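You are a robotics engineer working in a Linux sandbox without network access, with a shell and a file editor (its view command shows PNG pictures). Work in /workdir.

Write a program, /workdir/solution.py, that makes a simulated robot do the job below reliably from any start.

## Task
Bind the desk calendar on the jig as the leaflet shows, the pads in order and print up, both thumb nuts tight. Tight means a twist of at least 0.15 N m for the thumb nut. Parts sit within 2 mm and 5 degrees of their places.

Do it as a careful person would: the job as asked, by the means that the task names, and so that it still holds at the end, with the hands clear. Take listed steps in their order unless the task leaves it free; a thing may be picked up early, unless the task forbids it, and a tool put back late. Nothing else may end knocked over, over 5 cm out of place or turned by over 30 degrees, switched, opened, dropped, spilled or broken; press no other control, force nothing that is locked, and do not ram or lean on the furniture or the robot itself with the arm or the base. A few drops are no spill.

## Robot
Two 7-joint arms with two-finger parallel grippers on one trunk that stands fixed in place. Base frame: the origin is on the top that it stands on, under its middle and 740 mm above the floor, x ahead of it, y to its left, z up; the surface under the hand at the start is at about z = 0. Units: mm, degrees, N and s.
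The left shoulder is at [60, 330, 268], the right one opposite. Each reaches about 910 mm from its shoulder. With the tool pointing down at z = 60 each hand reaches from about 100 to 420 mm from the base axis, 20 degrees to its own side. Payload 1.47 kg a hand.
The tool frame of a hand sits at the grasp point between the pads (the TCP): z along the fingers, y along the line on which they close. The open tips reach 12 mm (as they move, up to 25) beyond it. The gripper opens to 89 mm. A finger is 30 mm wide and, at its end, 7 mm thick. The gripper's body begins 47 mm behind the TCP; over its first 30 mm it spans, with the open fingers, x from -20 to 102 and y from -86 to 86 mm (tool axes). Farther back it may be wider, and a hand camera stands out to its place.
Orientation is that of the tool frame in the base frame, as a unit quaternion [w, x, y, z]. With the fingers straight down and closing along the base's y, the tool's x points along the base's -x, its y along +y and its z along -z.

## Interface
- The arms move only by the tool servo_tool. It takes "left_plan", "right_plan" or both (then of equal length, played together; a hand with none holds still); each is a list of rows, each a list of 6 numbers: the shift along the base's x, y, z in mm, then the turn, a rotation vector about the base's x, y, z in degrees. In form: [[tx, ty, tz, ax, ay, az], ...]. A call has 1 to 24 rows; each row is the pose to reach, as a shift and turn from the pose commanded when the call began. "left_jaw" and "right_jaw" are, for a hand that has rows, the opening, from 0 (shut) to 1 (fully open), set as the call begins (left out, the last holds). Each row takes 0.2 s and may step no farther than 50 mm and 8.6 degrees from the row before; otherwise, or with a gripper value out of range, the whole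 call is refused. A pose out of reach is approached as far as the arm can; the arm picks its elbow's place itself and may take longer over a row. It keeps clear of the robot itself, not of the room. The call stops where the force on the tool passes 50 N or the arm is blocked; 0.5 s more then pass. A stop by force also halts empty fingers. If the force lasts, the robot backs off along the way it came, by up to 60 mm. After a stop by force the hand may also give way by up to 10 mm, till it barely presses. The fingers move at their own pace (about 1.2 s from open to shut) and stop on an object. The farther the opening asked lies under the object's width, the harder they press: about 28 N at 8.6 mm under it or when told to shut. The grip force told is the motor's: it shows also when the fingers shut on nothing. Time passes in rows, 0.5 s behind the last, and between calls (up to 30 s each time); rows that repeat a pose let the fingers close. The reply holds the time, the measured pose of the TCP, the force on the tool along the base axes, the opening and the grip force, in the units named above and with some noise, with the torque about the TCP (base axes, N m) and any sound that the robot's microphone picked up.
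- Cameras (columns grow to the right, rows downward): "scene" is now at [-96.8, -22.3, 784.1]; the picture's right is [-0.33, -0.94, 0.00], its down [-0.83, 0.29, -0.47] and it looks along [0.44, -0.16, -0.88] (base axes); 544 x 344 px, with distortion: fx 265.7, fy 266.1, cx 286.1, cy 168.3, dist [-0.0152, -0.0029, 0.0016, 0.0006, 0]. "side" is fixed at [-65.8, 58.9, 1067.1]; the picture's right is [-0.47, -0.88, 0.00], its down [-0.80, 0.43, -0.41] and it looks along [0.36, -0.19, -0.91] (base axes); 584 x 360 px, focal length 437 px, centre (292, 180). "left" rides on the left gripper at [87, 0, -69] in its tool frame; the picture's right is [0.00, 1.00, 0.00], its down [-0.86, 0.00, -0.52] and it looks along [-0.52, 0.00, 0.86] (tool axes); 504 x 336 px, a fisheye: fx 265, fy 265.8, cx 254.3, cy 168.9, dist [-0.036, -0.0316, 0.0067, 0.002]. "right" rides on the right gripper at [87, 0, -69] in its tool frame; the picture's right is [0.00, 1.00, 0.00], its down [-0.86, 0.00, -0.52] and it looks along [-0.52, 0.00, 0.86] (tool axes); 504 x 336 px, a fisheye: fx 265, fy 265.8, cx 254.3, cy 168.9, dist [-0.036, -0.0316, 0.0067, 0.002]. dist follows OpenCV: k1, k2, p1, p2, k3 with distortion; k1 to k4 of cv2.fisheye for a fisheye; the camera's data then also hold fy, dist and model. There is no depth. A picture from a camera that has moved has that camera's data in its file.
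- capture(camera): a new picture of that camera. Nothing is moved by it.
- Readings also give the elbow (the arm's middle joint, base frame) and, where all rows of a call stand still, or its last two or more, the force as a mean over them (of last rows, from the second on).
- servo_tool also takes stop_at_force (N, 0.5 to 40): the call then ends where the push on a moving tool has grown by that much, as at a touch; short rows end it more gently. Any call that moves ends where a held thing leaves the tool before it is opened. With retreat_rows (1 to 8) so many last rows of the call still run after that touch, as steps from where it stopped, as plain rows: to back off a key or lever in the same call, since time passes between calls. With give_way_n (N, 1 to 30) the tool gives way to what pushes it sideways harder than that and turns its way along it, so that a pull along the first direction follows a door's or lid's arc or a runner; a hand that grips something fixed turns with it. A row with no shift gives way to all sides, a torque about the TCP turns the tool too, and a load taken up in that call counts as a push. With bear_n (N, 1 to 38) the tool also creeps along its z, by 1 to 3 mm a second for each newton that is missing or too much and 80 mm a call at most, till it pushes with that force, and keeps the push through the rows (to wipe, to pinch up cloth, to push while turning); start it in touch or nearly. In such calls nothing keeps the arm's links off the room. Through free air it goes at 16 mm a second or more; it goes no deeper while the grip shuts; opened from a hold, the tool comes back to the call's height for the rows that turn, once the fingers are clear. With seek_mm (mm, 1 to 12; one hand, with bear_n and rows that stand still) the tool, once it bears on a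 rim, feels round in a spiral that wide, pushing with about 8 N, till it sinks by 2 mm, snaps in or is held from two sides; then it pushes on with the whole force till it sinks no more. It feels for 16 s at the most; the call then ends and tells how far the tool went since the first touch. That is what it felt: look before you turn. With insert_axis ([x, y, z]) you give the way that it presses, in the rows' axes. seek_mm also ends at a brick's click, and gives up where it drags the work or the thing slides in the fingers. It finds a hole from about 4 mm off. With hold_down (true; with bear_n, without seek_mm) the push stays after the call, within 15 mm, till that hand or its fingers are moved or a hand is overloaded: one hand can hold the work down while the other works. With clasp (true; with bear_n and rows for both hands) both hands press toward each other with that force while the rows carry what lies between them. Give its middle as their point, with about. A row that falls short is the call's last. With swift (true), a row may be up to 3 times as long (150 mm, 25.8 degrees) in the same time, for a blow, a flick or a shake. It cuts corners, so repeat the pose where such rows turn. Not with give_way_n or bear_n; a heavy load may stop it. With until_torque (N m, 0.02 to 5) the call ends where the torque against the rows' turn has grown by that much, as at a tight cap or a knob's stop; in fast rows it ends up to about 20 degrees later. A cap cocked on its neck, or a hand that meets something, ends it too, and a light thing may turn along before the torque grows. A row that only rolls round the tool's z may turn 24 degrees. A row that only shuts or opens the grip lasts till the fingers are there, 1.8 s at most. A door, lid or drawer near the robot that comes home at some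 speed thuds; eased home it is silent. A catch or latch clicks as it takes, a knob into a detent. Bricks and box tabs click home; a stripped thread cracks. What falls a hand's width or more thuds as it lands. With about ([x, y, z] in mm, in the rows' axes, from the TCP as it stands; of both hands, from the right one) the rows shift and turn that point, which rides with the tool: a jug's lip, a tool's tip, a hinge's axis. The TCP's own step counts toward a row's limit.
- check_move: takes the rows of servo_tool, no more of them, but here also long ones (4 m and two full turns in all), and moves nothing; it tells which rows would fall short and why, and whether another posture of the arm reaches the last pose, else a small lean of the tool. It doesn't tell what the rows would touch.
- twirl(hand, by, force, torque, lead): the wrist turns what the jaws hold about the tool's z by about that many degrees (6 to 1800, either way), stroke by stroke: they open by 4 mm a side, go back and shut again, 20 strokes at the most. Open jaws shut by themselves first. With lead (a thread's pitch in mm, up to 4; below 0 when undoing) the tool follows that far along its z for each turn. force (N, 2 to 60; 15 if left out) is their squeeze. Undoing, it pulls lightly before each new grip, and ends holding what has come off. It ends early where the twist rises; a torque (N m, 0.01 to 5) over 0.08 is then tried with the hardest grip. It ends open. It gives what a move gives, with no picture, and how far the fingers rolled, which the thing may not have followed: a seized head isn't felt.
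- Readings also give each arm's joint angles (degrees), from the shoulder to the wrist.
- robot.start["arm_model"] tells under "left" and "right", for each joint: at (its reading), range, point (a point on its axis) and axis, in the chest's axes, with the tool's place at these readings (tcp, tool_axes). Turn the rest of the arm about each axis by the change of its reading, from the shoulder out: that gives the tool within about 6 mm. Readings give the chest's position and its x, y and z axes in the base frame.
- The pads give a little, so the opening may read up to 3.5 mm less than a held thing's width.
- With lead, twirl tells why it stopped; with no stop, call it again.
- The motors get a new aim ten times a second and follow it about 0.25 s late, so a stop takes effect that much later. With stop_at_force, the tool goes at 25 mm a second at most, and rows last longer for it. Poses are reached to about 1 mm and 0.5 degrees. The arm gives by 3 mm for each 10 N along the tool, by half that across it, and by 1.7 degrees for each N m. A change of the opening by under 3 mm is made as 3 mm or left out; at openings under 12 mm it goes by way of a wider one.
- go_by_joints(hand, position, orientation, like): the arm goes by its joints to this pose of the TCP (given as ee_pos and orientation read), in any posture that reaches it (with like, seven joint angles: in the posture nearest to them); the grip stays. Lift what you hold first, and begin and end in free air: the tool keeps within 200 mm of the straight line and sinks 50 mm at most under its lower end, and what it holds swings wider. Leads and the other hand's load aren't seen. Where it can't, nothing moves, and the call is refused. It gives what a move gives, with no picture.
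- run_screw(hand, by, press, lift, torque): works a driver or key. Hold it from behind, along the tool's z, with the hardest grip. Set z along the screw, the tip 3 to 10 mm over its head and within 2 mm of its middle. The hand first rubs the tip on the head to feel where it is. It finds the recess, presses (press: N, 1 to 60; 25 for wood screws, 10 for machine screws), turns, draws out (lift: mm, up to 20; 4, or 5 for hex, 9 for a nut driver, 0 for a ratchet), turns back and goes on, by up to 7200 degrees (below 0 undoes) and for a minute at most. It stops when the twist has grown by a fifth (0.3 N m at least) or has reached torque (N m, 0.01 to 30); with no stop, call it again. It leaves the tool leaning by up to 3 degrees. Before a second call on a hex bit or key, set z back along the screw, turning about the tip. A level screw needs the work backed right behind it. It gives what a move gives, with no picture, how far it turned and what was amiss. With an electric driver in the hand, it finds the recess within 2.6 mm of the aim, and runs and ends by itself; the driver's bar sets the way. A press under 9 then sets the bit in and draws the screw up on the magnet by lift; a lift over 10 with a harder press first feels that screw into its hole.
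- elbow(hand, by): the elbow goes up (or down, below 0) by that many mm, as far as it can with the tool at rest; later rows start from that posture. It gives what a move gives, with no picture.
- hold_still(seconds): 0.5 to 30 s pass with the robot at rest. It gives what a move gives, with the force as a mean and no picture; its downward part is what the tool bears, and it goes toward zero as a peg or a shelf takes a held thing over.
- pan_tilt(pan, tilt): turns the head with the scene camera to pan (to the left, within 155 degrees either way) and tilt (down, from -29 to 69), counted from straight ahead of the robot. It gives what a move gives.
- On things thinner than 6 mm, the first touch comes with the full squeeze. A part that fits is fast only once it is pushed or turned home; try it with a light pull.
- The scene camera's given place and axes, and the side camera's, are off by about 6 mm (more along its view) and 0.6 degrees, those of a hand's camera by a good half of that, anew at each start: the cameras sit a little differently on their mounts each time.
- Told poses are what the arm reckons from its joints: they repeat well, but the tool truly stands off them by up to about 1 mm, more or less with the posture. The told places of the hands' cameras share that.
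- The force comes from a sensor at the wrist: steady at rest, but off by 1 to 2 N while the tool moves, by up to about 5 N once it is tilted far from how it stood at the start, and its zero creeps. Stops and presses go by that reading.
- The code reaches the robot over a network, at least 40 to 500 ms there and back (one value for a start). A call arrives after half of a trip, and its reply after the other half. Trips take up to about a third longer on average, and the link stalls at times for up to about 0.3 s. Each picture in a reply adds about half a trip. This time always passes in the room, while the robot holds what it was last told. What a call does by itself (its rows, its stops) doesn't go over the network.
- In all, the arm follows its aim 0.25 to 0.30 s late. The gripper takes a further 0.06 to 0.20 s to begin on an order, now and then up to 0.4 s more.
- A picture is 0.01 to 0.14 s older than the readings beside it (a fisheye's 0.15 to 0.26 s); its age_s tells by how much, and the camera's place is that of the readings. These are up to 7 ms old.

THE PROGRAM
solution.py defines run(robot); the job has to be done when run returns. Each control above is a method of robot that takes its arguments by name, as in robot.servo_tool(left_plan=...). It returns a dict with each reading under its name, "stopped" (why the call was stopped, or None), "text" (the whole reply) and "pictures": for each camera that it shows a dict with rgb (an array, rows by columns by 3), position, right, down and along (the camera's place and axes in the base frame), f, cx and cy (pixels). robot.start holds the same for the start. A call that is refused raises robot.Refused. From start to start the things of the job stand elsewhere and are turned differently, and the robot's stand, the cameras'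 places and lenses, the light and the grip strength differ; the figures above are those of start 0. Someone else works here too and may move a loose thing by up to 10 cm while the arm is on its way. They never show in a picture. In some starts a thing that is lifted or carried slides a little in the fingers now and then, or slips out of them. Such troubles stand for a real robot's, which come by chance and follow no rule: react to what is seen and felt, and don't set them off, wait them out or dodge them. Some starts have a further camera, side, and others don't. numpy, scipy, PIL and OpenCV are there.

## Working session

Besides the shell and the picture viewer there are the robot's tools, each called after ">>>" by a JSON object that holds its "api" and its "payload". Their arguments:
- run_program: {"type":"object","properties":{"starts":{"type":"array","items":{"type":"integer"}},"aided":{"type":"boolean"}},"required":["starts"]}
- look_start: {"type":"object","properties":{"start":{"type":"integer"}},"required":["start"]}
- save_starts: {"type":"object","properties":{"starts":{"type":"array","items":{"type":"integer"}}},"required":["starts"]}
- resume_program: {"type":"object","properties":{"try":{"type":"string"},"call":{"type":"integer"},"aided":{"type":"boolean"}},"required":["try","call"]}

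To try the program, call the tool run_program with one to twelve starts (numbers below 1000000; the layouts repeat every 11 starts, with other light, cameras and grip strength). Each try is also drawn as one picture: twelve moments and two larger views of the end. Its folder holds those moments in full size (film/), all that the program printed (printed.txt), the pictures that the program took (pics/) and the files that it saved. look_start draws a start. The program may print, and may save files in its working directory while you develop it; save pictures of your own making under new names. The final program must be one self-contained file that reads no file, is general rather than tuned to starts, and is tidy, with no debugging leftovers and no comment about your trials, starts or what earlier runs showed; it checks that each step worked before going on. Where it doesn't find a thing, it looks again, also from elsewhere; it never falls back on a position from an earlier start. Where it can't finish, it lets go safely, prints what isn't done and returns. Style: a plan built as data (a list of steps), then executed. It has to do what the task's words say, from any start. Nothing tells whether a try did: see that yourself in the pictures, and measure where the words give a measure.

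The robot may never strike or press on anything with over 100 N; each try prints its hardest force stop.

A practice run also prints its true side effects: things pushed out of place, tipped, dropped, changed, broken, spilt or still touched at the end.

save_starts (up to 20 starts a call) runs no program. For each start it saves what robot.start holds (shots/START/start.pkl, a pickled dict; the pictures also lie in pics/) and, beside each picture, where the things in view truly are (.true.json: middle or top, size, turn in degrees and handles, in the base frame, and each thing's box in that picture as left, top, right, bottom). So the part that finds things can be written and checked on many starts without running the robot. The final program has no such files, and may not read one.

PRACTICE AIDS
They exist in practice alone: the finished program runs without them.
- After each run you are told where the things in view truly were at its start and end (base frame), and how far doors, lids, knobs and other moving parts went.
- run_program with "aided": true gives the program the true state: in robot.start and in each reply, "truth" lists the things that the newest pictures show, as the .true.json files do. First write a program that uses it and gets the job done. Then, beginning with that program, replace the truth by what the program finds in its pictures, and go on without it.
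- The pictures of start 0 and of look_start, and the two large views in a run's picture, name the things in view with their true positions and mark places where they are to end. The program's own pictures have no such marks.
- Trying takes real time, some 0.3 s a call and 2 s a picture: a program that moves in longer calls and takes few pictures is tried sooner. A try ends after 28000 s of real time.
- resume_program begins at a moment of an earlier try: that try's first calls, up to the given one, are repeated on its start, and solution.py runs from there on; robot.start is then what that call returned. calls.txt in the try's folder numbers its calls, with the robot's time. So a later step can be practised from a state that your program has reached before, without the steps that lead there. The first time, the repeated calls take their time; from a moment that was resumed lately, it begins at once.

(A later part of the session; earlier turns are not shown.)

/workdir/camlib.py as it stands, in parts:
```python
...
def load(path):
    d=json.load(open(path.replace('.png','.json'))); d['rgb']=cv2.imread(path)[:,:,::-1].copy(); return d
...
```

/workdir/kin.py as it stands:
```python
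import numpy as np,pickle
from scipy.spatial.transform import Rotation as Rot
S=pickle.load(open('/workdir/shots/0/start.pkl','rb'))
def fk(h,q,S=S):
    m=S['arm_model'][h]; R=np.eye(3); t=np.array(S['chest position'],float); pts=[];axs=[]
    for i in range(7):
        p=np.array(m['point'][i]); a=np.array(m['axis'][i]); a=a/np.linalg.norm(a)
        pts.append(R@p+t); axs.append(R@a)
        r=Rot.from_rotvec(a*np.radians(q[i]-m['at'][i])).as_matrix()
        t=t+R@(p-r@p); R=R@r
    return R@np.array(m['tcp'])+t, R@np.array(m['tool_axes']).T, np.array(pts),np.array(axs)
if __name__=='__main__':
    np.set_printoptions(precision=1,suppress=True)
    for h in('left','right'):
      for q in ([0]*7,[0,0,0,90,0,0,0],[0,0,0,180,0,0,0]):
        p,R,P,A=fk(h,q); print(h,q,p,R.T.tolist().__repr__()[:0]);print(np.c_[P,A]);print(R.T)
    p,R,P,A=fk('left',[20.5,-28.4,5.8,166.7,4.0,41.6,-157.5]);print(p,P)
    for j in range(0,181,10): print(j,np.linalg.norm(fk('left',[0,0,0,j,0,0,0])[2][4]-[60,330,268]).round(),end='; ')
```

View /tmp/m.png

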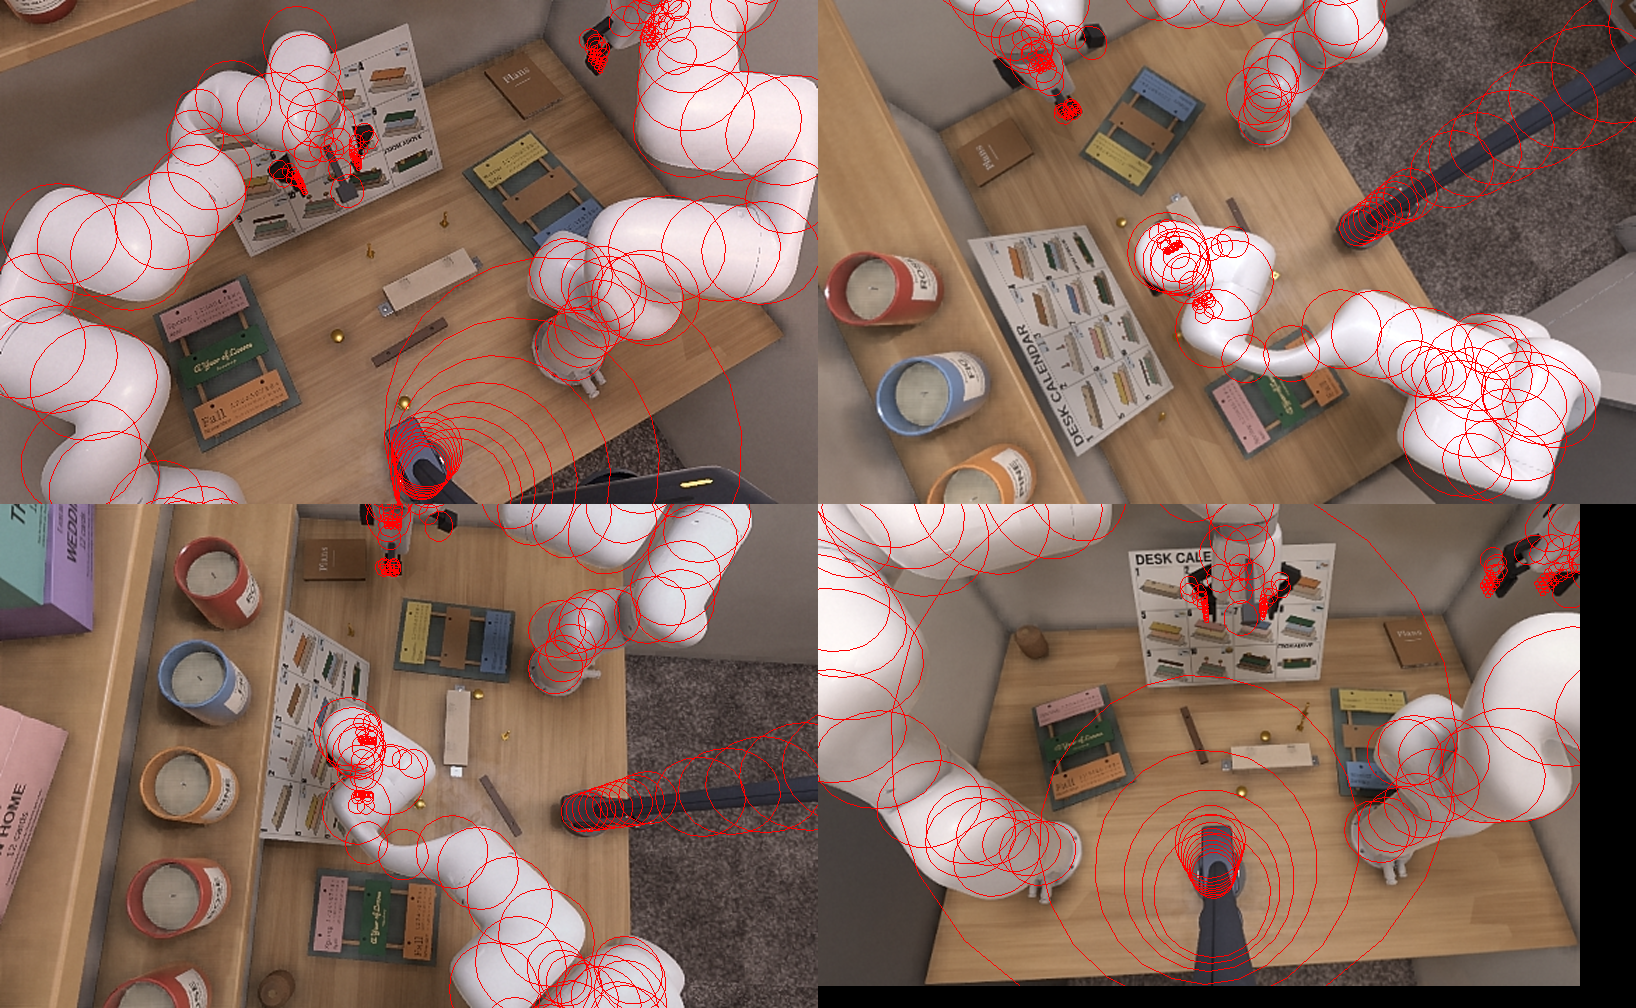

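```bash
cd /workdir; ls; cat build.sh; cat src/1_base.py; cat src/2_arm.py
```

```text
build.sh
camlib.py
core.py
devlib.py
emu.py
exp.py
fitdev.py
g1.py
g2.py
g3.py
kin.py
montage.py
pics
runs
shots
solution.py
src
start0
tile.py
#!/bin/bash
cd /workdir
cat src/[1-8]_*.py > core.py
if [ "$1" = final ]; then cp core.py solution.py; else cat core.py ${1:-dev.py} > solution.py; fi
python3 -c "import ast;ast.parse(open('/workdir/solution.py').read())"
"""Binds the desk calendar on the jig, as its leaflet shows.

Both hand cameras are calibrated on the jig, the desk is searched for the parts, and the
steps of PLAN are then carried out one by one. Units are mm, degrees, N and N m. A pose is a
4 x 4 matrix; a part's own frame lies in the middle of its underside.
"""
import itertools
from dataclasses import dataclass, field

import cv2
import numpy as np
from scipy.optimize import least_squares
from scipy.spatial.transform import Rotation

# The leaflet's steps: the part, and for posts and nuts the pocket of the jig that it goes to.
PLAN = [
    ("binding post", 0),
    ("binding post", 1),
    ("back board", None),
    ("orange pad", None),
    ("yellow pad", None),
    ("pink pad", None),
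    ("blue pad", None),
    ("green cover", None),
    ("header bar", None),
    ("thumb nut", 0),
    ("thumb nut", 1),
]


@dataclass(frozen=True)
class Sheet:
    """A flat part with two holes. Its y runs along it, its x toward the holes."""
    size: tuple
    hole_x: float
    colour: tuple  # as colour_of gives it: measured against the desk's wood


SHEETS = {
    "back board": Sheet((56, 150, 3), 18, (0.08, -0.03, -0.15)),
    "orange pad": Sheet((56, 150, 6), 18, (0.20, -0.15, 0.00)),
    "yellow pad": Sheet((56, 150, 6), 18, (-0.17, -0.30, 0.10)),
    "pink pad": Sheet((56, 150, 6), 18, (0.00, 0.35, 0.00)),
    "blue pad": Sheet((56, 150, 6), 18, (-0.45, 0.55, -0.10)),
    "green cover": Sheet((56, 150, 3), 18, (-0.60, 0.00, -0.70)),
    "header bar": Sheet((18, 150, 9), 0, (0.08, 0.15, -0.70)),
}
HOLE_Y, HOLE_RADIUS = 45.0, 3.6
JIG_SIZE = (52.0, 170.0, 30.0)
POCKET_X, POCKET_SIDE, POCKET_DEPTH = 14.0, 15.0, 3.0
POST_LENGTH, POST_RADIUS, POST_HEAD, POST_HEAD_HEIGHT = 50.0, 2.85, 14.0, 3.0
NUT_RADIUS, NUT_HEIGHT = 11.5, 14.0
RAIL_HEIGHT = 17.0
LEAFLET_WIDTH, LEAFLET_HEIGHT, LEAFLET_LEAN = 420.0, 306.0, 30.0
FULL_OPENING = 89.0


class Trouble(Exception):
    """Something that was tried did not work; it may be tried again."""


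# ---------------------------------------------------------------- poses

def shift(x=0.0, y=0.0, z=0.0):
    pose = np.eye(4)
    pose[:3, 3] = x, y, z
    return pose


def turn(x=0.0, y=0.0, z=0.0):
    """The turn by a rotation vector."""
    pose = np.eye(4)
    pose[:3, :3] = cv2.Rodrigues(np.radians([x, y, z], dtype=float))[0]
    return pose


def level(x, y, z, yaw=0.0):
    return shift(x, y, z) @ turn(z=yaw)


def inverse(pose):
    return np.linalg.inv(pose)


def carry(pose, points):
    return np.asarray(points, float) @ pose[:3, :3].T + pose[:3, 3]


def difference(start, goal):
    """The shift and the rotation vector, along the base axes, that lead from start to goal."""
    rotation = Rotation.from_matrix(goal[:3, :3] @ start[:3, :3].T)
    return np.r_[goal[:3, 3] - start[:3, 3], rotation.as_rotvec(degrees=True)]


def nudged(pose, step):
    """The pose after a step as difference gives it."""
    moved = turn(*step[3:]) @ pose
    moved[:3, 3] = pose[:3, 3] + step[:3]
    return moved


def yaw_of(pose):
    return np.degrees(np.arctan2(-pose[0, 1], pose[1, 1]))


def tilt_of(pose):
    return np.degrees(np.arccos(np.clip(pose[2, 2], -1, 1)))


def wrapped(angle, period=360.0):
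    return (angle + period / 2) % period - period / 2


def apart(a, b):
    """How far apart two poses are, seen from above."""
    return float(np.hypot(*(a[:2, 3] - b[:2, 3])))


def unit(vectors):
    return vectors / (np.linalg.norm(vectors, axis=-1, keepdims=True) + 1e-9)


DOWN = turn(y=180)


# ---------------------------------------------------------------- the robot's shape

# Balls round the upright arm: link, then forward, outward and up from the shoulder, and radius.
ARM_BALLS = np.array([
    (0, 0, 0, -250, 60), (0, 0, 0, -195, 50), (0, 0, 0, -140, 50),
    (1, 0, 0, -70, 50), (1, 0, -10, 0, 52),
    (2, 0, -72, 0, 50), (2, 0, -62, 60, 46), (2, 0, -35, 120, 46), (2, 0, 0, 175, 48),
    (3, 0, 0, 235, 48), (3, 45, 0, 290, 50), (3, 52, 45, 293, 48),
    (4, 52, 78, 293, 46), (4, 15, 90, 330, 32), (4, -25, 76, 368, 46), (4, -25, 38, 368, 46),
    (4, -25, 0, 368, 48), (4, -25, 0, 420, 46), (4, -25, 0, 470, 46),
    (5, -25, 8, 505, 42), (5, -25, 52, 545, 30), (5, -25, 76, 590, 26), (5, -25, 58, 635, 44),
    (6, -25, 0, 635, 46), (6, -101, 0, 600, 43), (6, -101, 0, 645, 43), (6, -101, 0, 700, 43),
], float)
# Balls round the gripper's body and its camera, in the tool frame.
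PALM_BALLS = np.array([
    (0, 0, -140, 40), (0, 18, -110, 36), (0, -18, -110, 36), (0, 0, -67, 20), (0, 25, -67, 20),
    (0, -25, -67, 20), (85, 0, -68, 24), (66, 0, -100, 16), (48, 0, -125, 16),
], float)
# Balls round one finger: across it, outward from its pad, back from its tip, and radius.
FINGER_BALLS = np.array(
    [(x, r, back, r) for x in (-12, -4, 4, 12) for back, r in ((3, 3.5), (10, 4), (18, 4.5), (26, 5))]
    + [(x, out, back, r) for x in (-8, 8) for out, back, r in ((9, 36, 9), (13, 47, 11), (28, 61, 14))],
    float)
MAST_BALLS = np.array([(0, 0, z, 42) for z in range(0, 330, 40)]
                      + [(-60, 0, z, 60) for z in range(360, 900, 70)], float)


def tip_depth(opening):
    """How far the fingertips reach beyond the TCP; they close along an arc."""
    return float(np.sqrt(55.5 ** 2 - ((opening - 17) / 2) ** 2) - 30.4)


def gripper_balls(opening):
    x, out, back, radius = FINGER_BALLS.T
    fingers = [np.c_[x, side * (opening / 2 + out), tip_depth(opening) - back, radius] for side in (1, -1)]
    return np.vstack([PALM_BALLS] + fingers)


class Arm:
    """One arm's kinematics, from the model that the robot tells."""

    def __init__(self, side, start):
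        model = start["arm_model"][side]
        self.outward = 1.0 if side == "left" else -1.0
        self.limits = np.array(model["range"], float)
        self.points = np.array(model["point"], float) + start["chest position"]
        self.axes = unit(np.array(model["axis"], float))
        self.tool = shift(*np.add(model["tcp"], start["chest position"]))
        self.tool[:3, :3] = Rotation.from_matrix(np.array(model["tool_axes"]).T).as_matrix()
        upright = self.links(-np.array(model["at"], float))[0]
        self.points, self.axes = self.joint_lines(upright)
        self.tool = upright[7] @ self.tool
        self.shoulder = self.points[0]

    def links(self, postures):
        """For each posture, how the base and the seven links have moved from upright."""
        angles = np.radians(np.atleast_2d(postures))[:, :, None, None]
        cross = np.cross(np.eye(3), self.axes[:, None])
        joints = np.tile(np.eye(4), (len(angles), 7, 1, 1))
        joints[..., :3, :3] += np.sin(angles) * cross + (1 - np.cos(angles)) * (cross @ cross)
        joints[..., :3, 3] = self.points - np.einsum("njab,jb->nja", joints[..., :3, :3], self.points)
        links = np.tile(np.eye(4), (len(angles), 8, 1, 1))
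        for j in range(7):
            links[:, j + 1] = links[:, j] @ joints[:, j]
        return links

    def joint_lines(self, links):
        rotations = links[:7, :3, :3]
        points = np.einsum("jab,jb->ja", rotations, self.points) + links[:7, :3, 3]
        return points, np.einsum("jab,jb->ja", rotations, self.axes)

    def tool_at(self, posture):
        return self.links(posture)[0, 7] @ self.tool

    def solve(self, goal, swivel=0.0):
        """The elbow-up posture that reaches goal with the third joint at swivel, or None."""
        reach = goal[:3, 3] - self.shoulder
        bearing = -self.outward * np.degrees(np.arctan2(reach[1], reach[0]))
        bend = np.interp(np.hypot(*reach[:2]), (200, 450, 650, 750), (175, 130, 75, 45))
        lean = 0.6 * (145 - bend)
        posture = np.array([bearing - swivel, lean * np.cos(np.radians(swivel)), swivel, bend, 0,
                            180 - lean - bend, 0])
        seen = self.tool_at(posture)
        roll = np.degrees(np.arctan2(goal[:3, 0] @ seen[:3, 1], goal[:3, 0] @ seen[:3, 0]))
        posture[6] = -self.outward * roll
        posture = self.follow(posture, goal, (0, 1, 3, 4, 5, 6))
        if posture is not None:
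            posture[6] = wrapped(posture[6])
        return posture

    def follow(self, posture, goal, joints=range(7)):
        """Where the least motion of these joints takes the arm to reach goal, or None."""
        posture, joints = np.array(posture, float), list(joints)
        for _ in range(30):
            links = self.links(posture)[0]
            tool = links[7] @ self.tool
            error = difference(tool, goal)
            if np.abs(error).max() < 0.02:
                return posture
            points, axes = self.joint_lines(links)
            jacobian = np.c_[np.cross(axes, tool[:3, 3] - points) / 300, axes].T[:, joints]
            error[:3] = np.degrees(error[:3] / 300)
            step = jacobian.T @ np.linalg.solve(jacobian @ jacobian.T + 1e-4 * np.eye(6), error)
            posture[joints] += step * min(1.0, 20 / np.abs(step).max())
        return None

    def comfort(self, posture):
        """Degrees left to the nearest joint limit, to a straight elbow or to a straight wrist."""
        room = np.minimum(posture - self.limits[:, 0], self.limits[:, 1] - posture)
        room[3] = min(3 * room[3], posture[3] - 35)
        room[5] = min(room[5], posture[5] - 5)
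        room[6] -= 8
        return float(room.min())

    def balls(self, postures, opening, load=None):
        """Centres (posture, ball, xyz) and radii: the arm's, then the gripper's, then its load's."""
        links = self.links(postures)
        own = links[:, ARM_BALLS[:, 0].astype(int)]
        upright = self.shoulder + ARM_BALLS[:, 1:4] * (1, self.outward, 1)
        arm = np.einsum("nkab,kb->nka", own[..., :3, :3], upright) + own[..., :3, 3]
        rest = gripper_balls(opening) if load is None else np.vstack([gripper_balls(opening), load])
        tools = links[:, 7] @ self.tool
        hand = np.einsum("nab,kb->nka", tools[:, :3, :3], rest[:, :3]) + tools[:, None, :3, 3]
        return np.concatenate([arm, hand], axis=1), np.r_[ARM_BALLS[:, 4], rest[:, 3]]


def box(pose, x, y, z):
    """A box that spans these ranges in the frame of pose."""
    spans = np.array([x, y, z], float)
    return inverse(pose @ shift(*spans.mean(axis=1))), (spans[:, 1] - spans[:, 0]) / 2


def gap_to_boxes(centres, radii, boxes):
    least = np.inf
    for into, half in boxes:
        outside = np.abs(carry(into, centres)) - half
        distance = np.linalg.norm(np.maximum(outside, 0), axis=-1) + np.minimum(outside.max(axis=-1), 0)
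        least = min(least, (distance - radii).min())
    return least


def gap_between(centres, radii, other_centres, other_radii):
    distance = np.linalg.norm(centres[..., :, None, :] - other_centres[..., None, :, :], axis=-1)
    return (distance - radii[:, None] - other_radii).min()


def room_boxes(jig, leaflet):
    """The walls and the shelves round the desk that the jig is bolted to, and the leaflet."""
    wide, high = (-2000, 2000), (-100, 2000)
    return [
        box(jig, wide, (645, 900), high),
        box(jig, wide, (-800, -505), high),
        box(jig, (405, 700), wide, high),
        box(jig, (235, 700), wide, (530, 2000)),
        box(jig @ shift(235, 0, 530) @ turn(y=35), (0, 400), wide, (0, 100)),
        box(leaflet @ turn(y=LEAFLET_LEAN), (0, 130), (-LEAFLET_WIDTH / 2, LEAFLET_WIDTH / 2),
            (0, LEAFLET_HEIGHT)),
    ]
```

```bash
cd /workdir; cat devlib.py; cat camlib.py; cat fitdev.py; cat tile.py; cat g2.py | head -80
```

```text
import numpy as np, pickle, time
from scipy.spatial.transform import Rotation as Rot
DOWN=np.array([[-1,0,0],[0,1,0],[0,0,-1.]])
def quatR(q): return Rot.from_quat([q[1],q[2],q[3],q[0]]).as_matrix()
def Rquat(R): q=Rot.from_matrix(R).as_quat(); return [float(q[3]),float(q[0]),float(q[1]),float(q[2])]
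def rz(a): return Rot.from_euler('z',a,degrees=True).as_matrix()
def ry(a): return Rot.from_euler('y',a,degrees=True).as_matrix()
def rx(a): return Rot.from_euler('x',a,degrees=True).as_matrix()
class Dev:
    def __init__(s,robot):
        s.robot=robot; s.r=robot.start; s.log=[]; s.cmd={h:s.pose(h) for h in('left','right')}
    def pose(s,h): return np.array(s.r[h+'_ee_pos']),quatR(s.r[h+'_orientation'])
    def show(s,h,tag):
        r=s.r; print(tag,h,r[h+'_ee_pos'],r[h+'_orientation'],'F',r[h+'_force'],'M',r[h+'_moment'],'open',r[h+'_opening'],r[h+'_grip_force'],'q',r[h+'_joint angles'],'t',r['time'],r['stopped'] or '')
        for l in r['text'].split('\n'):
            if ':' not in l or l.startswith(('sound','hardest')): print('    >',l)
    def move(s,h,p,R,jaw=None,step=35,hold=1,**kw):
        p0,R0=s.cmd[h]; d=np.array(p)-p0; rv=Rot.from_matrix(R@R0.T).as_rotvec(degrees=True)
        n=int(max(1,np.ceil(np.linalg.norm(d)/step),np.ceil(np.linalg.norm(rv)/8)))
        if n+hold>24:
            s.move(h,p0+d/2,Rot.from_rotvec(rv/2,degrees=True).as_matrix()@R0,jaw,step,0,**kw); return s.move(h,p,R,jaw,step,hold,**kw)
        rows=[list(map(float,np.r_[d,rv]*(i+1)/n)) for i in range(n)]; rows+=rows[-1:]*hold
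        kw[h+'_plan']=rows
        if jaw is not None: kw[h+'_jaw']=float(jaw)
        s.r=s.robot.servo_tool(**kw)
        s.cmd[h]=s.pose(h) if s.r['stopped'] else (np.array(p,float),R)
        s.show(h,'move %s'%np.round(p,1)); return s.r
    def jaw(s,h,mm): return s.move(h,*s.cmd[h],jaw=mm/89,hold=7)
    def snap(s,h,tag=''):
        p=s.robot.capture(camera=h)['pictures'][h]; s.log.append(dict(tag=tag,hand=h,pic=p,read={k:v for k,v in s.r.items() if k not in('pictures','truth','arm_model')}))
        pickle.dump(s.log,open('log.pkl','wb')); return p
    def joints(s,h,p,R,like=None):
        s.r=s.robot.go_by_joints(hand=h,position=list(map(float,p)),orientation=Rquat(R),**({'like':list(map(float,like))} if like is not None else {}))
        s.cmd[h]=s.pose(h) if s.r['stopped'] else (np.array(p,float),R); s.show(h,'joints')
import numpy as np,cv2,json
def load(path):
    d=json.load(open(path.replace('.png','.json'))); d['rgb']=cv2.imread(path)[:,:,::-1].copy(); return d
def project(p,X):
    X=np.asarray(X,float); R=np.array([p['right'],p['down'],p['along']]); c=(X-np.array(p['position']))@R.T
    fy=p.get('fy',p['f']); m=p.get('model')
    if m=='fisheye':
        r=np.hypot(c[...,0],c[...,1])+1e-12; t=np.arctan2(r,c[...,2]); k=p['dist']; t2=t*t
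        s=t*(1+t2*(k[0]+t2*(k[1]+t2*(k[2]+t2*k[3]))))/r; s=np.where(t<1.3,s,1e3); x=c[...,0]*s;y=c[...,1]*s
    else:
        x=c[...,0]/c[...,2];y=c[...,1]/c[...,2]
        if m:
            k1,k2,p1,p2,k3=p['dist'];r2=x*x+y*y;g=1+r2*(k1+r2*(k2+r2*k3))
            x,y=x*g+2*p1*x*y+p2*(r2+2*x*x),y*g+p1*(r2+2*y*y)+2*p2*x*y
    return np.stack([p['f']*x+p['cx'],fy*y+p['cy']],-1)
def ortho(p,x0,x1,y0,y1,z,res):
    xs=np.arange(x1,x0,-res);ys=np.arange(y1,y0,-res)
    X,Y=np.meshgrid(xs,ys,indexing='ij'); uv=project(p,np.stack([X,Y,X*0+z],-1)).astype(np.float32)
    return cv2.remap(p['rgb'],uv[...,0],uv[...,1],cv2.INTER_CUBIC)
import numpy as np,cv2,pickle
from scipy.spatial.transform import Rotation as Rot
from scipy.optimize import least_squares
from scipy.ndimage import map_coordinates
np.set_printoptions(precision=2,suppress=True,linewidth=200)
def rz(a): return Rot.from_euler('z',a,degrees=True).as_matrix()
def cam(p,m):
    R=np.array([p['right'],p['down'],p['along']]).T; u,_,v=np.linalg.svd(R); R=u@v
    return np.array(p['position'])+R@m[:3], R@Rot.from_rotvec(m[3:],degrees=True).as_matrix()
def proj(p,m,X):
    t,R=cam(p,m); c=(X-t)@R; r=np.hypot(c[...,0],c[...,1])+1e-9; th=np.arctan2(r,c[...,2]); k=p['dist']; t2=th*th
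    s=th*(1+t2*(k[0]+t2*(k[1]+t2*(k[2]+t2*k[3]))))/r
    return np.stack([p['f']*s*c[...,0]+p['cx'],p['fy']*s*c[...,1]+p['cy']],-1)
def seg(a,b,n,trim=0.12):
    a=np.array(a,float);b=np.array(b,float); return a+np.linspace(trim,1-trim,n)[:,None]*(b-a), np.tile((b-a)/np.linalg.norm(b-a),(n,1))
def rect(cx,cy,w,h,z,n,trim=0.12):
    c=[(cx-w/2,cy-h/2,z),(cx+w/2,cy-h/2,z),(cx+w/2,cy+h/2,z),(cx-w/2,cy+h/2,z)]
    return cat([seg(c[i],c[(i+1)%4],n[i%2],trim) for i in range(4)])
def circ(cx,cy,r,z,n,a0=0,a1=360):
    a=np.radians(np.linspace(a0,a1,n,endpoint=False)); return np.c_[cx+r*np.cos(a),cy+r*np.sin(a),a*0+z],np.c_[-np.sin(a),np.cos(a),a*0]
def cat(L): return np.vstack([l[0] for l in L]),np.vstack([l[1] for l in L])
def edges(p,m,X,T,rng):
    u=proj(p,m,X); t=proj(p,m,X+0.2*T)-u; t/=np.linalg.norm(t,axis=1)[:,None]; n=np.c_[t[:,1],-t[:,0]]
    s=np.arange(-rng-1,rng+1.01,0.25); im=p['rgb'].astype(np.float32)
    prof=0
    for o in(-1,0,1):
        q=(u[:,None]+s[None,:,None]*n[:,None]+o*t[:,None]).astype(np.float32); prof=prof+cv2.remap(im,q[...,0],q[...,1],cv2.INTER_CUBIC)/3
    g=np.linalg.norm(prof[:,6:]-prof[:,:-6],axis=2); s=s[3:-3]; k=np.clip((g*np.exp(-0.5*(s/rng)**2)).argmax(1),1,len(s)-2); i=np.arange(len(u))
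    a,b,c=g[i,k-1],g[i,k],g[i,k+1]; d=s[k]+0.25*np.clip(0.5*(a-c)/np.minimum(a-2*b+c,-1e-6),-1,1)
    ok=(b>12)&(u[:,0]>8)&(u[:,0]<495)&(u[:,1]>5)&(u[:,1]<330)&(np.hypot(u[:,0]-254,u[:,1]-169)<240)
    return u+d[:,None]*n,n,ok
def fit(pics,model,x0,free,ranges=(8,4,2,1.5),verbose=True):
    x=np.array(x0,float); free=np.array(free)
    for rng in ranges:
        E=[edges(p,x[:6],*model(x[6:],p,x[:6]),rng) for p in pics]
        def res(v):
            y=x.copy(); y[free]=v
            return np.concatenate([((proj(p,y[:6],model(y[6:],p,y[:6])[0])-e)*n).sum(1)[ok] for p,(e,n,ok) in zip(pics,E)])
        r=least_squares(res,x[free],loss='cauchy',f_scale=max(0.3,rng/6)); x[free]=r.x
    if verbose: print('n',len(r.fun),'median',np.median(abs(r.fun)).round(3),'mount',x[:6],'model',x[6:])
    return x
def draw(p,m,X,k=4,pad=15):
    u=proj(p,m,X); lo=np.maximum(u.min(0)-pad,0).astype(int); hi=np.minimum(u.max(0)+pad,[503,335]).astype(int)
    im=cv2.resize(p['rgb'][lo[1]:hi[1],lo[0]:hi[0]],None,fx=k,fy=k,interpolation=cv2.INTER_CUBIC)
    for a in u: cv2.circle(im,tuple(np.round((a-lo+0.5)*k-0.5).astype(int).tolist()),1,(0,255,255),-1)
    return im[::-1,::-1]
def show(ims,W=1800):
    rows=[[]]
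    for im in ims:
        if sum(i.shape[1] for i in rows[-1])+im.shape[1]>W and rows[-1]: rows.append([])
        rows[-1].append(im)
    W=max(sum(i.shape[1] for i in r) for r in rows)
    out=[]
    for r in rows:
        o=np.zeros((max(i.shape[0] for i in r),W,3),np.uint8);x=0
        for i in r: o[:i.shape[0],x:x+i.shape[1]]=i; x+=i.shape[1]
        out.append(o)
    cv2.imwrite('/tmp/m.png',np.vstack(out)[:,:,::-1])
import sys
from PIL import Image
sc=float(sys.argv[1]); n=int(sys.argv[2]); rot=int(sys.argv[3])
ims=[Image.open(f).convert('RGB').rotate(rot) for f in sys.argv[4:]]
ims=[im.resize((int(im.width*sc),int(im.height*sc)),Image.LANCZOS) for im in ims]
w=max(i.width for i in ims);h=max(i.height for i in ims)
r=(len(ims)+n-1)//n
M=Image.new('RGB',(w*n,h*r))
for k,im in enumerate(ims): M.paste(im,((k%n)*w,(k//n)*h))
M.save('/tmp/m.png')
from fitdev import *
import camlib
L=pickle.load(open('runs/003_start0/log.pkl','rb'))
x=np.load('/tmp/x0.npy'); dz=np.array([0,-0.5173,0.8558])
m=x[:6].copy(); m[:3]+=dz*37.8
def pad(v,p,m):
    x,y,z,a,w,l,px,py,r=v
    X,T=cat([rect(0,0,w,l,0,(8,20),0.06),circ(px,py,r,0,16),circ(px,-py,r,0,16)])
    return X@rz(a).T+[x,y,z],T@rz(a).T
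P2=[camlib.load('runs/002_start0/pics/%s_left.png'%n) for n in('046','048')]
ims=[]



def post(v,p,m):
    x,y,z,a,s,t,r,rt,h,ht=v
    c=cam(p,m)[0]-[x,y,z]; az=np.degrees(np.arctan2(c[1],c[0])); n=rz(az)@[0,1,0]
    X,T=rect(0,0,s,s,t,(6,6),0.12); X=X@rz(a).T;T=T@rz(a).T
    X,T=cat([(X,T),seg(n*r+[0,0,20],n*r+[0,0,ht],12,0.03),seg(-n*r+[0,0,20],-n*r+[0,0,ht],12,0.03),circ(0,0,rt,h,6,az+130,az+250)])
    return X+[x,y,z],T
PP=[L[i]['pic'] for i in(8,9,10)]
y=fit(PP,post,list(m)+[393,-104,0,145+90,14,3,3,2,50,45],[6,7,9,10,11,12,13,14],(4,3,2,1.5)); ims+=[draw(p,m,post(y[6:],p,m)[0],4) for p in PP[::2]]
def nut(v,p,m):
    x,y,z,r=v
    X,T=circ(0,0,r,0,40); return X+[x,y,z],T
PP=[L[i]['pic'] for i in(11,)]+[camlib.load('runs/002_start0/pics/042_left.png')]
y=fit(PP,nut,list(m)+[275,21,14,11.5],[6,7,8,9],(4,3,2,1.5)); ims+=[draw(p,m,nut(y[6:],p,m)[0],4) for p in PP]
show(ims)
import camlib
def side(p,c,k=0.1):
    t,R=cam(p,m); d=t-c; az=np.degrees(np.arctan2(d[1],d[0])); n=rz(az)@[0,1,0]
    zz,yy=np.meshgrid(np.arange(58,-8,-k),np.arange(-12,12,k),indexing='ij')
    u=proj(p,m,np.array(c)+yy[...,None]*n+zz[...,None]*[0,0,1]).astype(np.float32)
    im=cv2.remap(p['rgb'],u[...,0],u[...,1],cv2.INTER_CUBIC)
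    for z in range(0,56,5): cv2.line(im,(0,int((58-z)/k)),(60 if z%10==0 else 30,int((58-z)/k)),(0,255,255))
    for y in(-3,3): cv2.line(im,(int((12+y)/k),0),(int((12+y)/k),40),(0,255,255))
    return im
y=fit([L[i]['pic'] for i in(8,9,10)],post,list(m)+[393,-104,0,145+90,14,2.5,3,2,50,45],[6,7,9,10,11,12,13,14],(4,3,2,1.5),False)
show(ims+[side(L[10]['pic'],[y[6],y[7],0])])
```

```bash
cd /workdir; cat emu.py | head -40; ls runs runs/*; python3 tile.py 1.3 2 0 shots/0/pics/000_scene.png shots/3/pics/000_scene.png shots/7/pics/000_scene.png shots/9/pics/000_scene.png
```

```text
from kin import *
import re
np.set_printoptions(precision=1,suppress=True,linewidth=200)
L=[l for l in open('runs/002_start0/printed.txt') if l.startswith('move')]
Q=[np.array(S['left_joint angles'])]+[np.array(eval(l[l.rindex('['):])) for l in L]
def track(h,q,p1,R1,W=np.ones(7)):
    p0,R0,_,_=fk(h,q); rv=Rot.from_matrix(R1@R0.T).as_rotvec(); q=q.copy()
    for s in np.r_[np.linspace(0,1,30),1,1]:
        p,R,P,A=fk(h,q); e=np.r_[(p0+(p1-p0)*s-p)/1000,Rot.from_matrix(Rot.from_rotvec(rv*s).as_matrix()@R0@R.T).as_rotvec()]
        J=np.vstack([np.cross(A,(p-P)/1000).T,A.T])
        q+=np.degrees(W*(J.T@np.linalg.solve((J*W)@J.T+1e-6*np.eye(6),e)))
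    return q
for a,b in zip(Q,Q[1:]):
    p,R,_,_=fk('left',b); print(b,track('left',a,p,R)-b)
runs:
002_start0
003_start0
004_start0
005_start0

runs/002_start0:
calls.txt
film
film.png
pics
printed.txt
solution.py

runs/003_start0:
calls.txt
film
film.png
log.pkl
pics
printed.txt
solution.py

runs/004_start0:
calls.txt
film
film.png
pics
printed.txt
solution.py

runs/005_start0:
calls.txt
film
film.png
log.pkl
pics
printed.txt
solution.py
```

View /tmp/m.png

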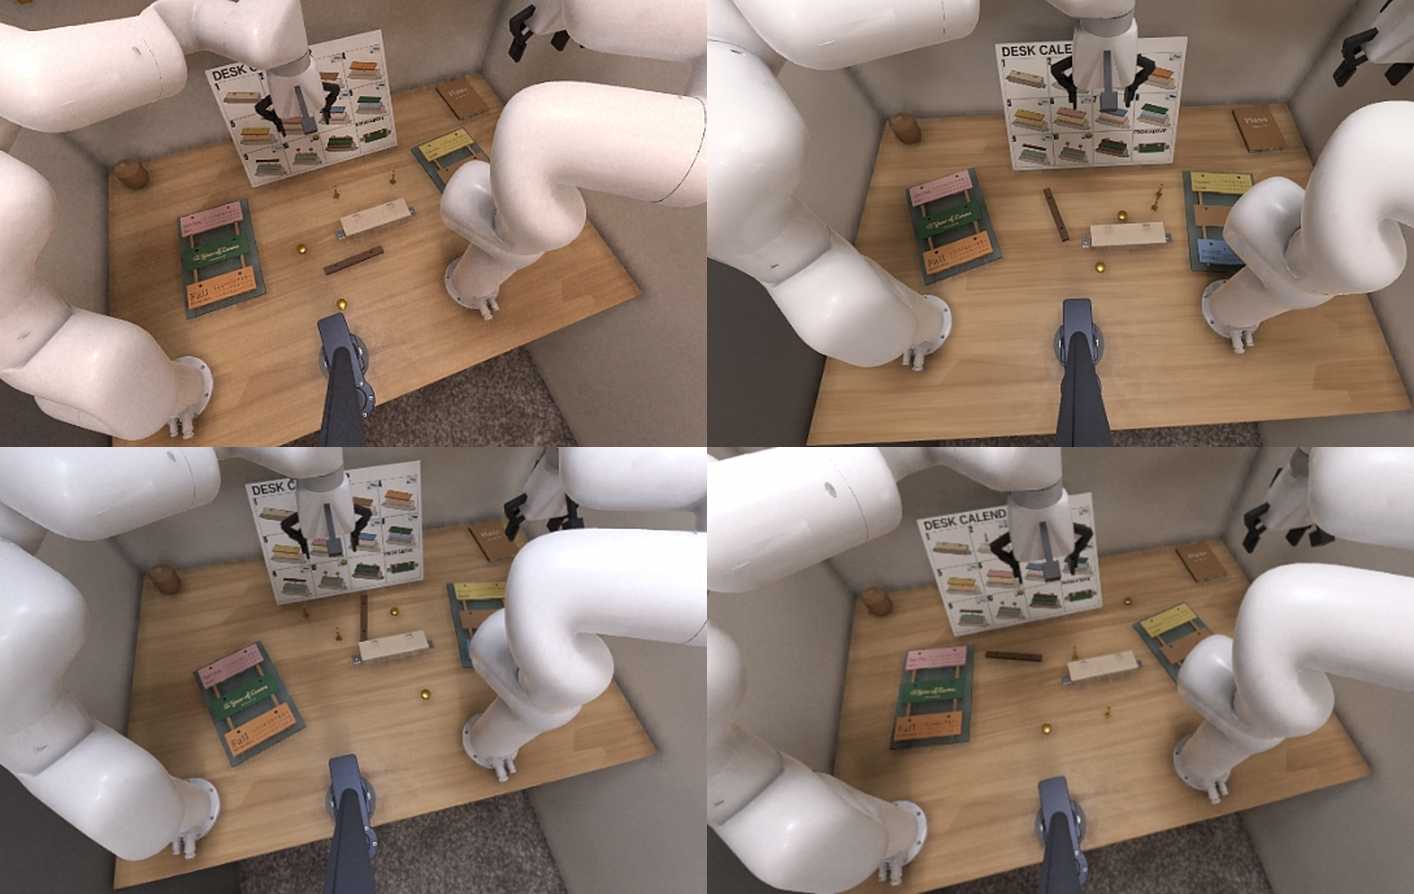

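```bash
cd /workdir; ls runs/003_start0/pics runs/002_start0/pics | grep png | tr '\n' ' '; python3 - <<'E'
import pickle,numpy as np
from PIL import Image
L=pickle.load(open('runs/003_start0/log.pkl','rb'))
for i,l in enumerate(L): print(i,l['tag'],l['read']['left_ee_pos'],l['read']['left_orientation'],l['read']['left_opening'])
M=Image.new('RGB',(504*3,336*2))
for k,i in enumerate((0,5,9,11,14,20)): M.paste(Image.fromarray(L[i]['pic']['rgb']),((k%3)*504,(k//3)*336))
M.save('/tmp/m.png')
print({k:v for k,v in L[0]['pic'].items() if k!='rgb'})
E
```

```text
000_left.png 000_right.png 000_scene.png 000_side.png 002_left.png 004_left.png 007_left.png 009_left.png 011_left.png 014_left.png 016_left.png 018_left.png 021_left.png 023_left.png 026_left.png 028_left.png 030_left.png 033_left.png 035_left.png 037_left.png 040_left.png 042_left.png 046_left.png 048_left.png 000_left.png 000_right.png 000_scene.png 000_side.png 002_left.png 004_left.png 007_left.png 009_left.png 012_left.png 014_left.png 017_left.png 019_left.png 026_left.png 028_left.png 033_left.png 038_left.png 042_left.png 049_left.png 055_left.png 061_left.png 067_left.png 073_left.png 079_left.png 085_left.png 094_left.png 104_right.png 0 jig [330.1, -169.9, 130.4] [0.0, 0.0, 1.0, 0.0] 89.0
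1 jig [349.8, -125.4, 75.4] [0.0, 0.0, 1.0, 0.0] 89.0
2 jig [299.7, -170.3, 110.1] [0.0, -0.383, 0.924, -0.001] 89.0
3 jig [300.0, -170.3, 110.3] [-0.001, -0.706, 0.708, 0.0] 89.0
4 jig [299.8, -169.9, 110.1] [0.002, 0.924, -0.383, 0.0] 89.0
5 jig [300.2, -169.9, 110.0] [-0.001, 1.0, -0.001, 0.001] 89.0
6 jig [300.1, -169.9, 110.1] [-0.001, 0.924, 0.382, -0.001] 89.0
7 jig [300.2, -170.4, 109.7] [0.0, 0.708, 0.707, -0.001] 89.0
8 post [435.0, -103.5, 44.7] [-0.001, -0.002, 1.0, -0.001] 89.0
9 post [393.2, -103.6, 35.2] [-0.001, -0.002, 1.0, -0.001] 89.0
10 post [410.2, -104.4, 60.0] [0.216, 0.001, 0.976, -0.002] 89.0
11 nut [309.8, 21.4, 21.9] [-0.001, 0.0, 1.0, 0.001] 89.0
12 finger89 [360.3, 21.1, 39.9] [-0.001, 0.0, 1.0, 0.001] 89.0
13 finger70 [360.0, 21.7, 35.6] [-0.001, 0.0, 1.0, 0.001] 70.1
14 finger56 [359.7, 20.9, 34.6] [0.003, 0.0, 1.0, 0.0] 56.0
15 finger40 [360.3, 20.9, 34.9] [-0.001, 0.001, 1.0, 0.0] 40.0
16 finger23 [359.6, 21.1, 34.5] [-0.001, 0.001, 1.0, 0.0] 22.7
17 finger12 [359.8, 21.1, 35.3] [0.004, -0.003, 1.0, -0.001] 12.2
18 finger6 [360.0, 21.4, 35.4] [-0.001, 0.001, 1.0, 0.0] 6.1
19 finger0 [360.0, 21.3, 34.9] [-0.001, 0.001, 1.0, 0.0] 0.0
20 pad [470.5, 166.5, 49.7] [0.001, 0.001, 1.0, 0.0] 89.0
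21 blue [470.5, 199.8, 200.0] [0.001, 0.001, 1.0, -0.001] 89.0
{'position': array([ 243.6, -168.6,  199.7]), 'right': array([-1.4e-03,  1.0e+00,  6.0e-04]), 'down': array([8.556e-01, 8.000e-04, 5.176e-01]), 'along': array([ 0.5176,  0.0013, -0.8556]), 'f': 265.0, 'cx': 254.3, 'cy': 168.9, 'fy': 265.8, 'dist': array([-0.036 , -0.0316,  0.0067,  0.002 ]), 'model': 'fisheye', 'age_s': 0.179}
```

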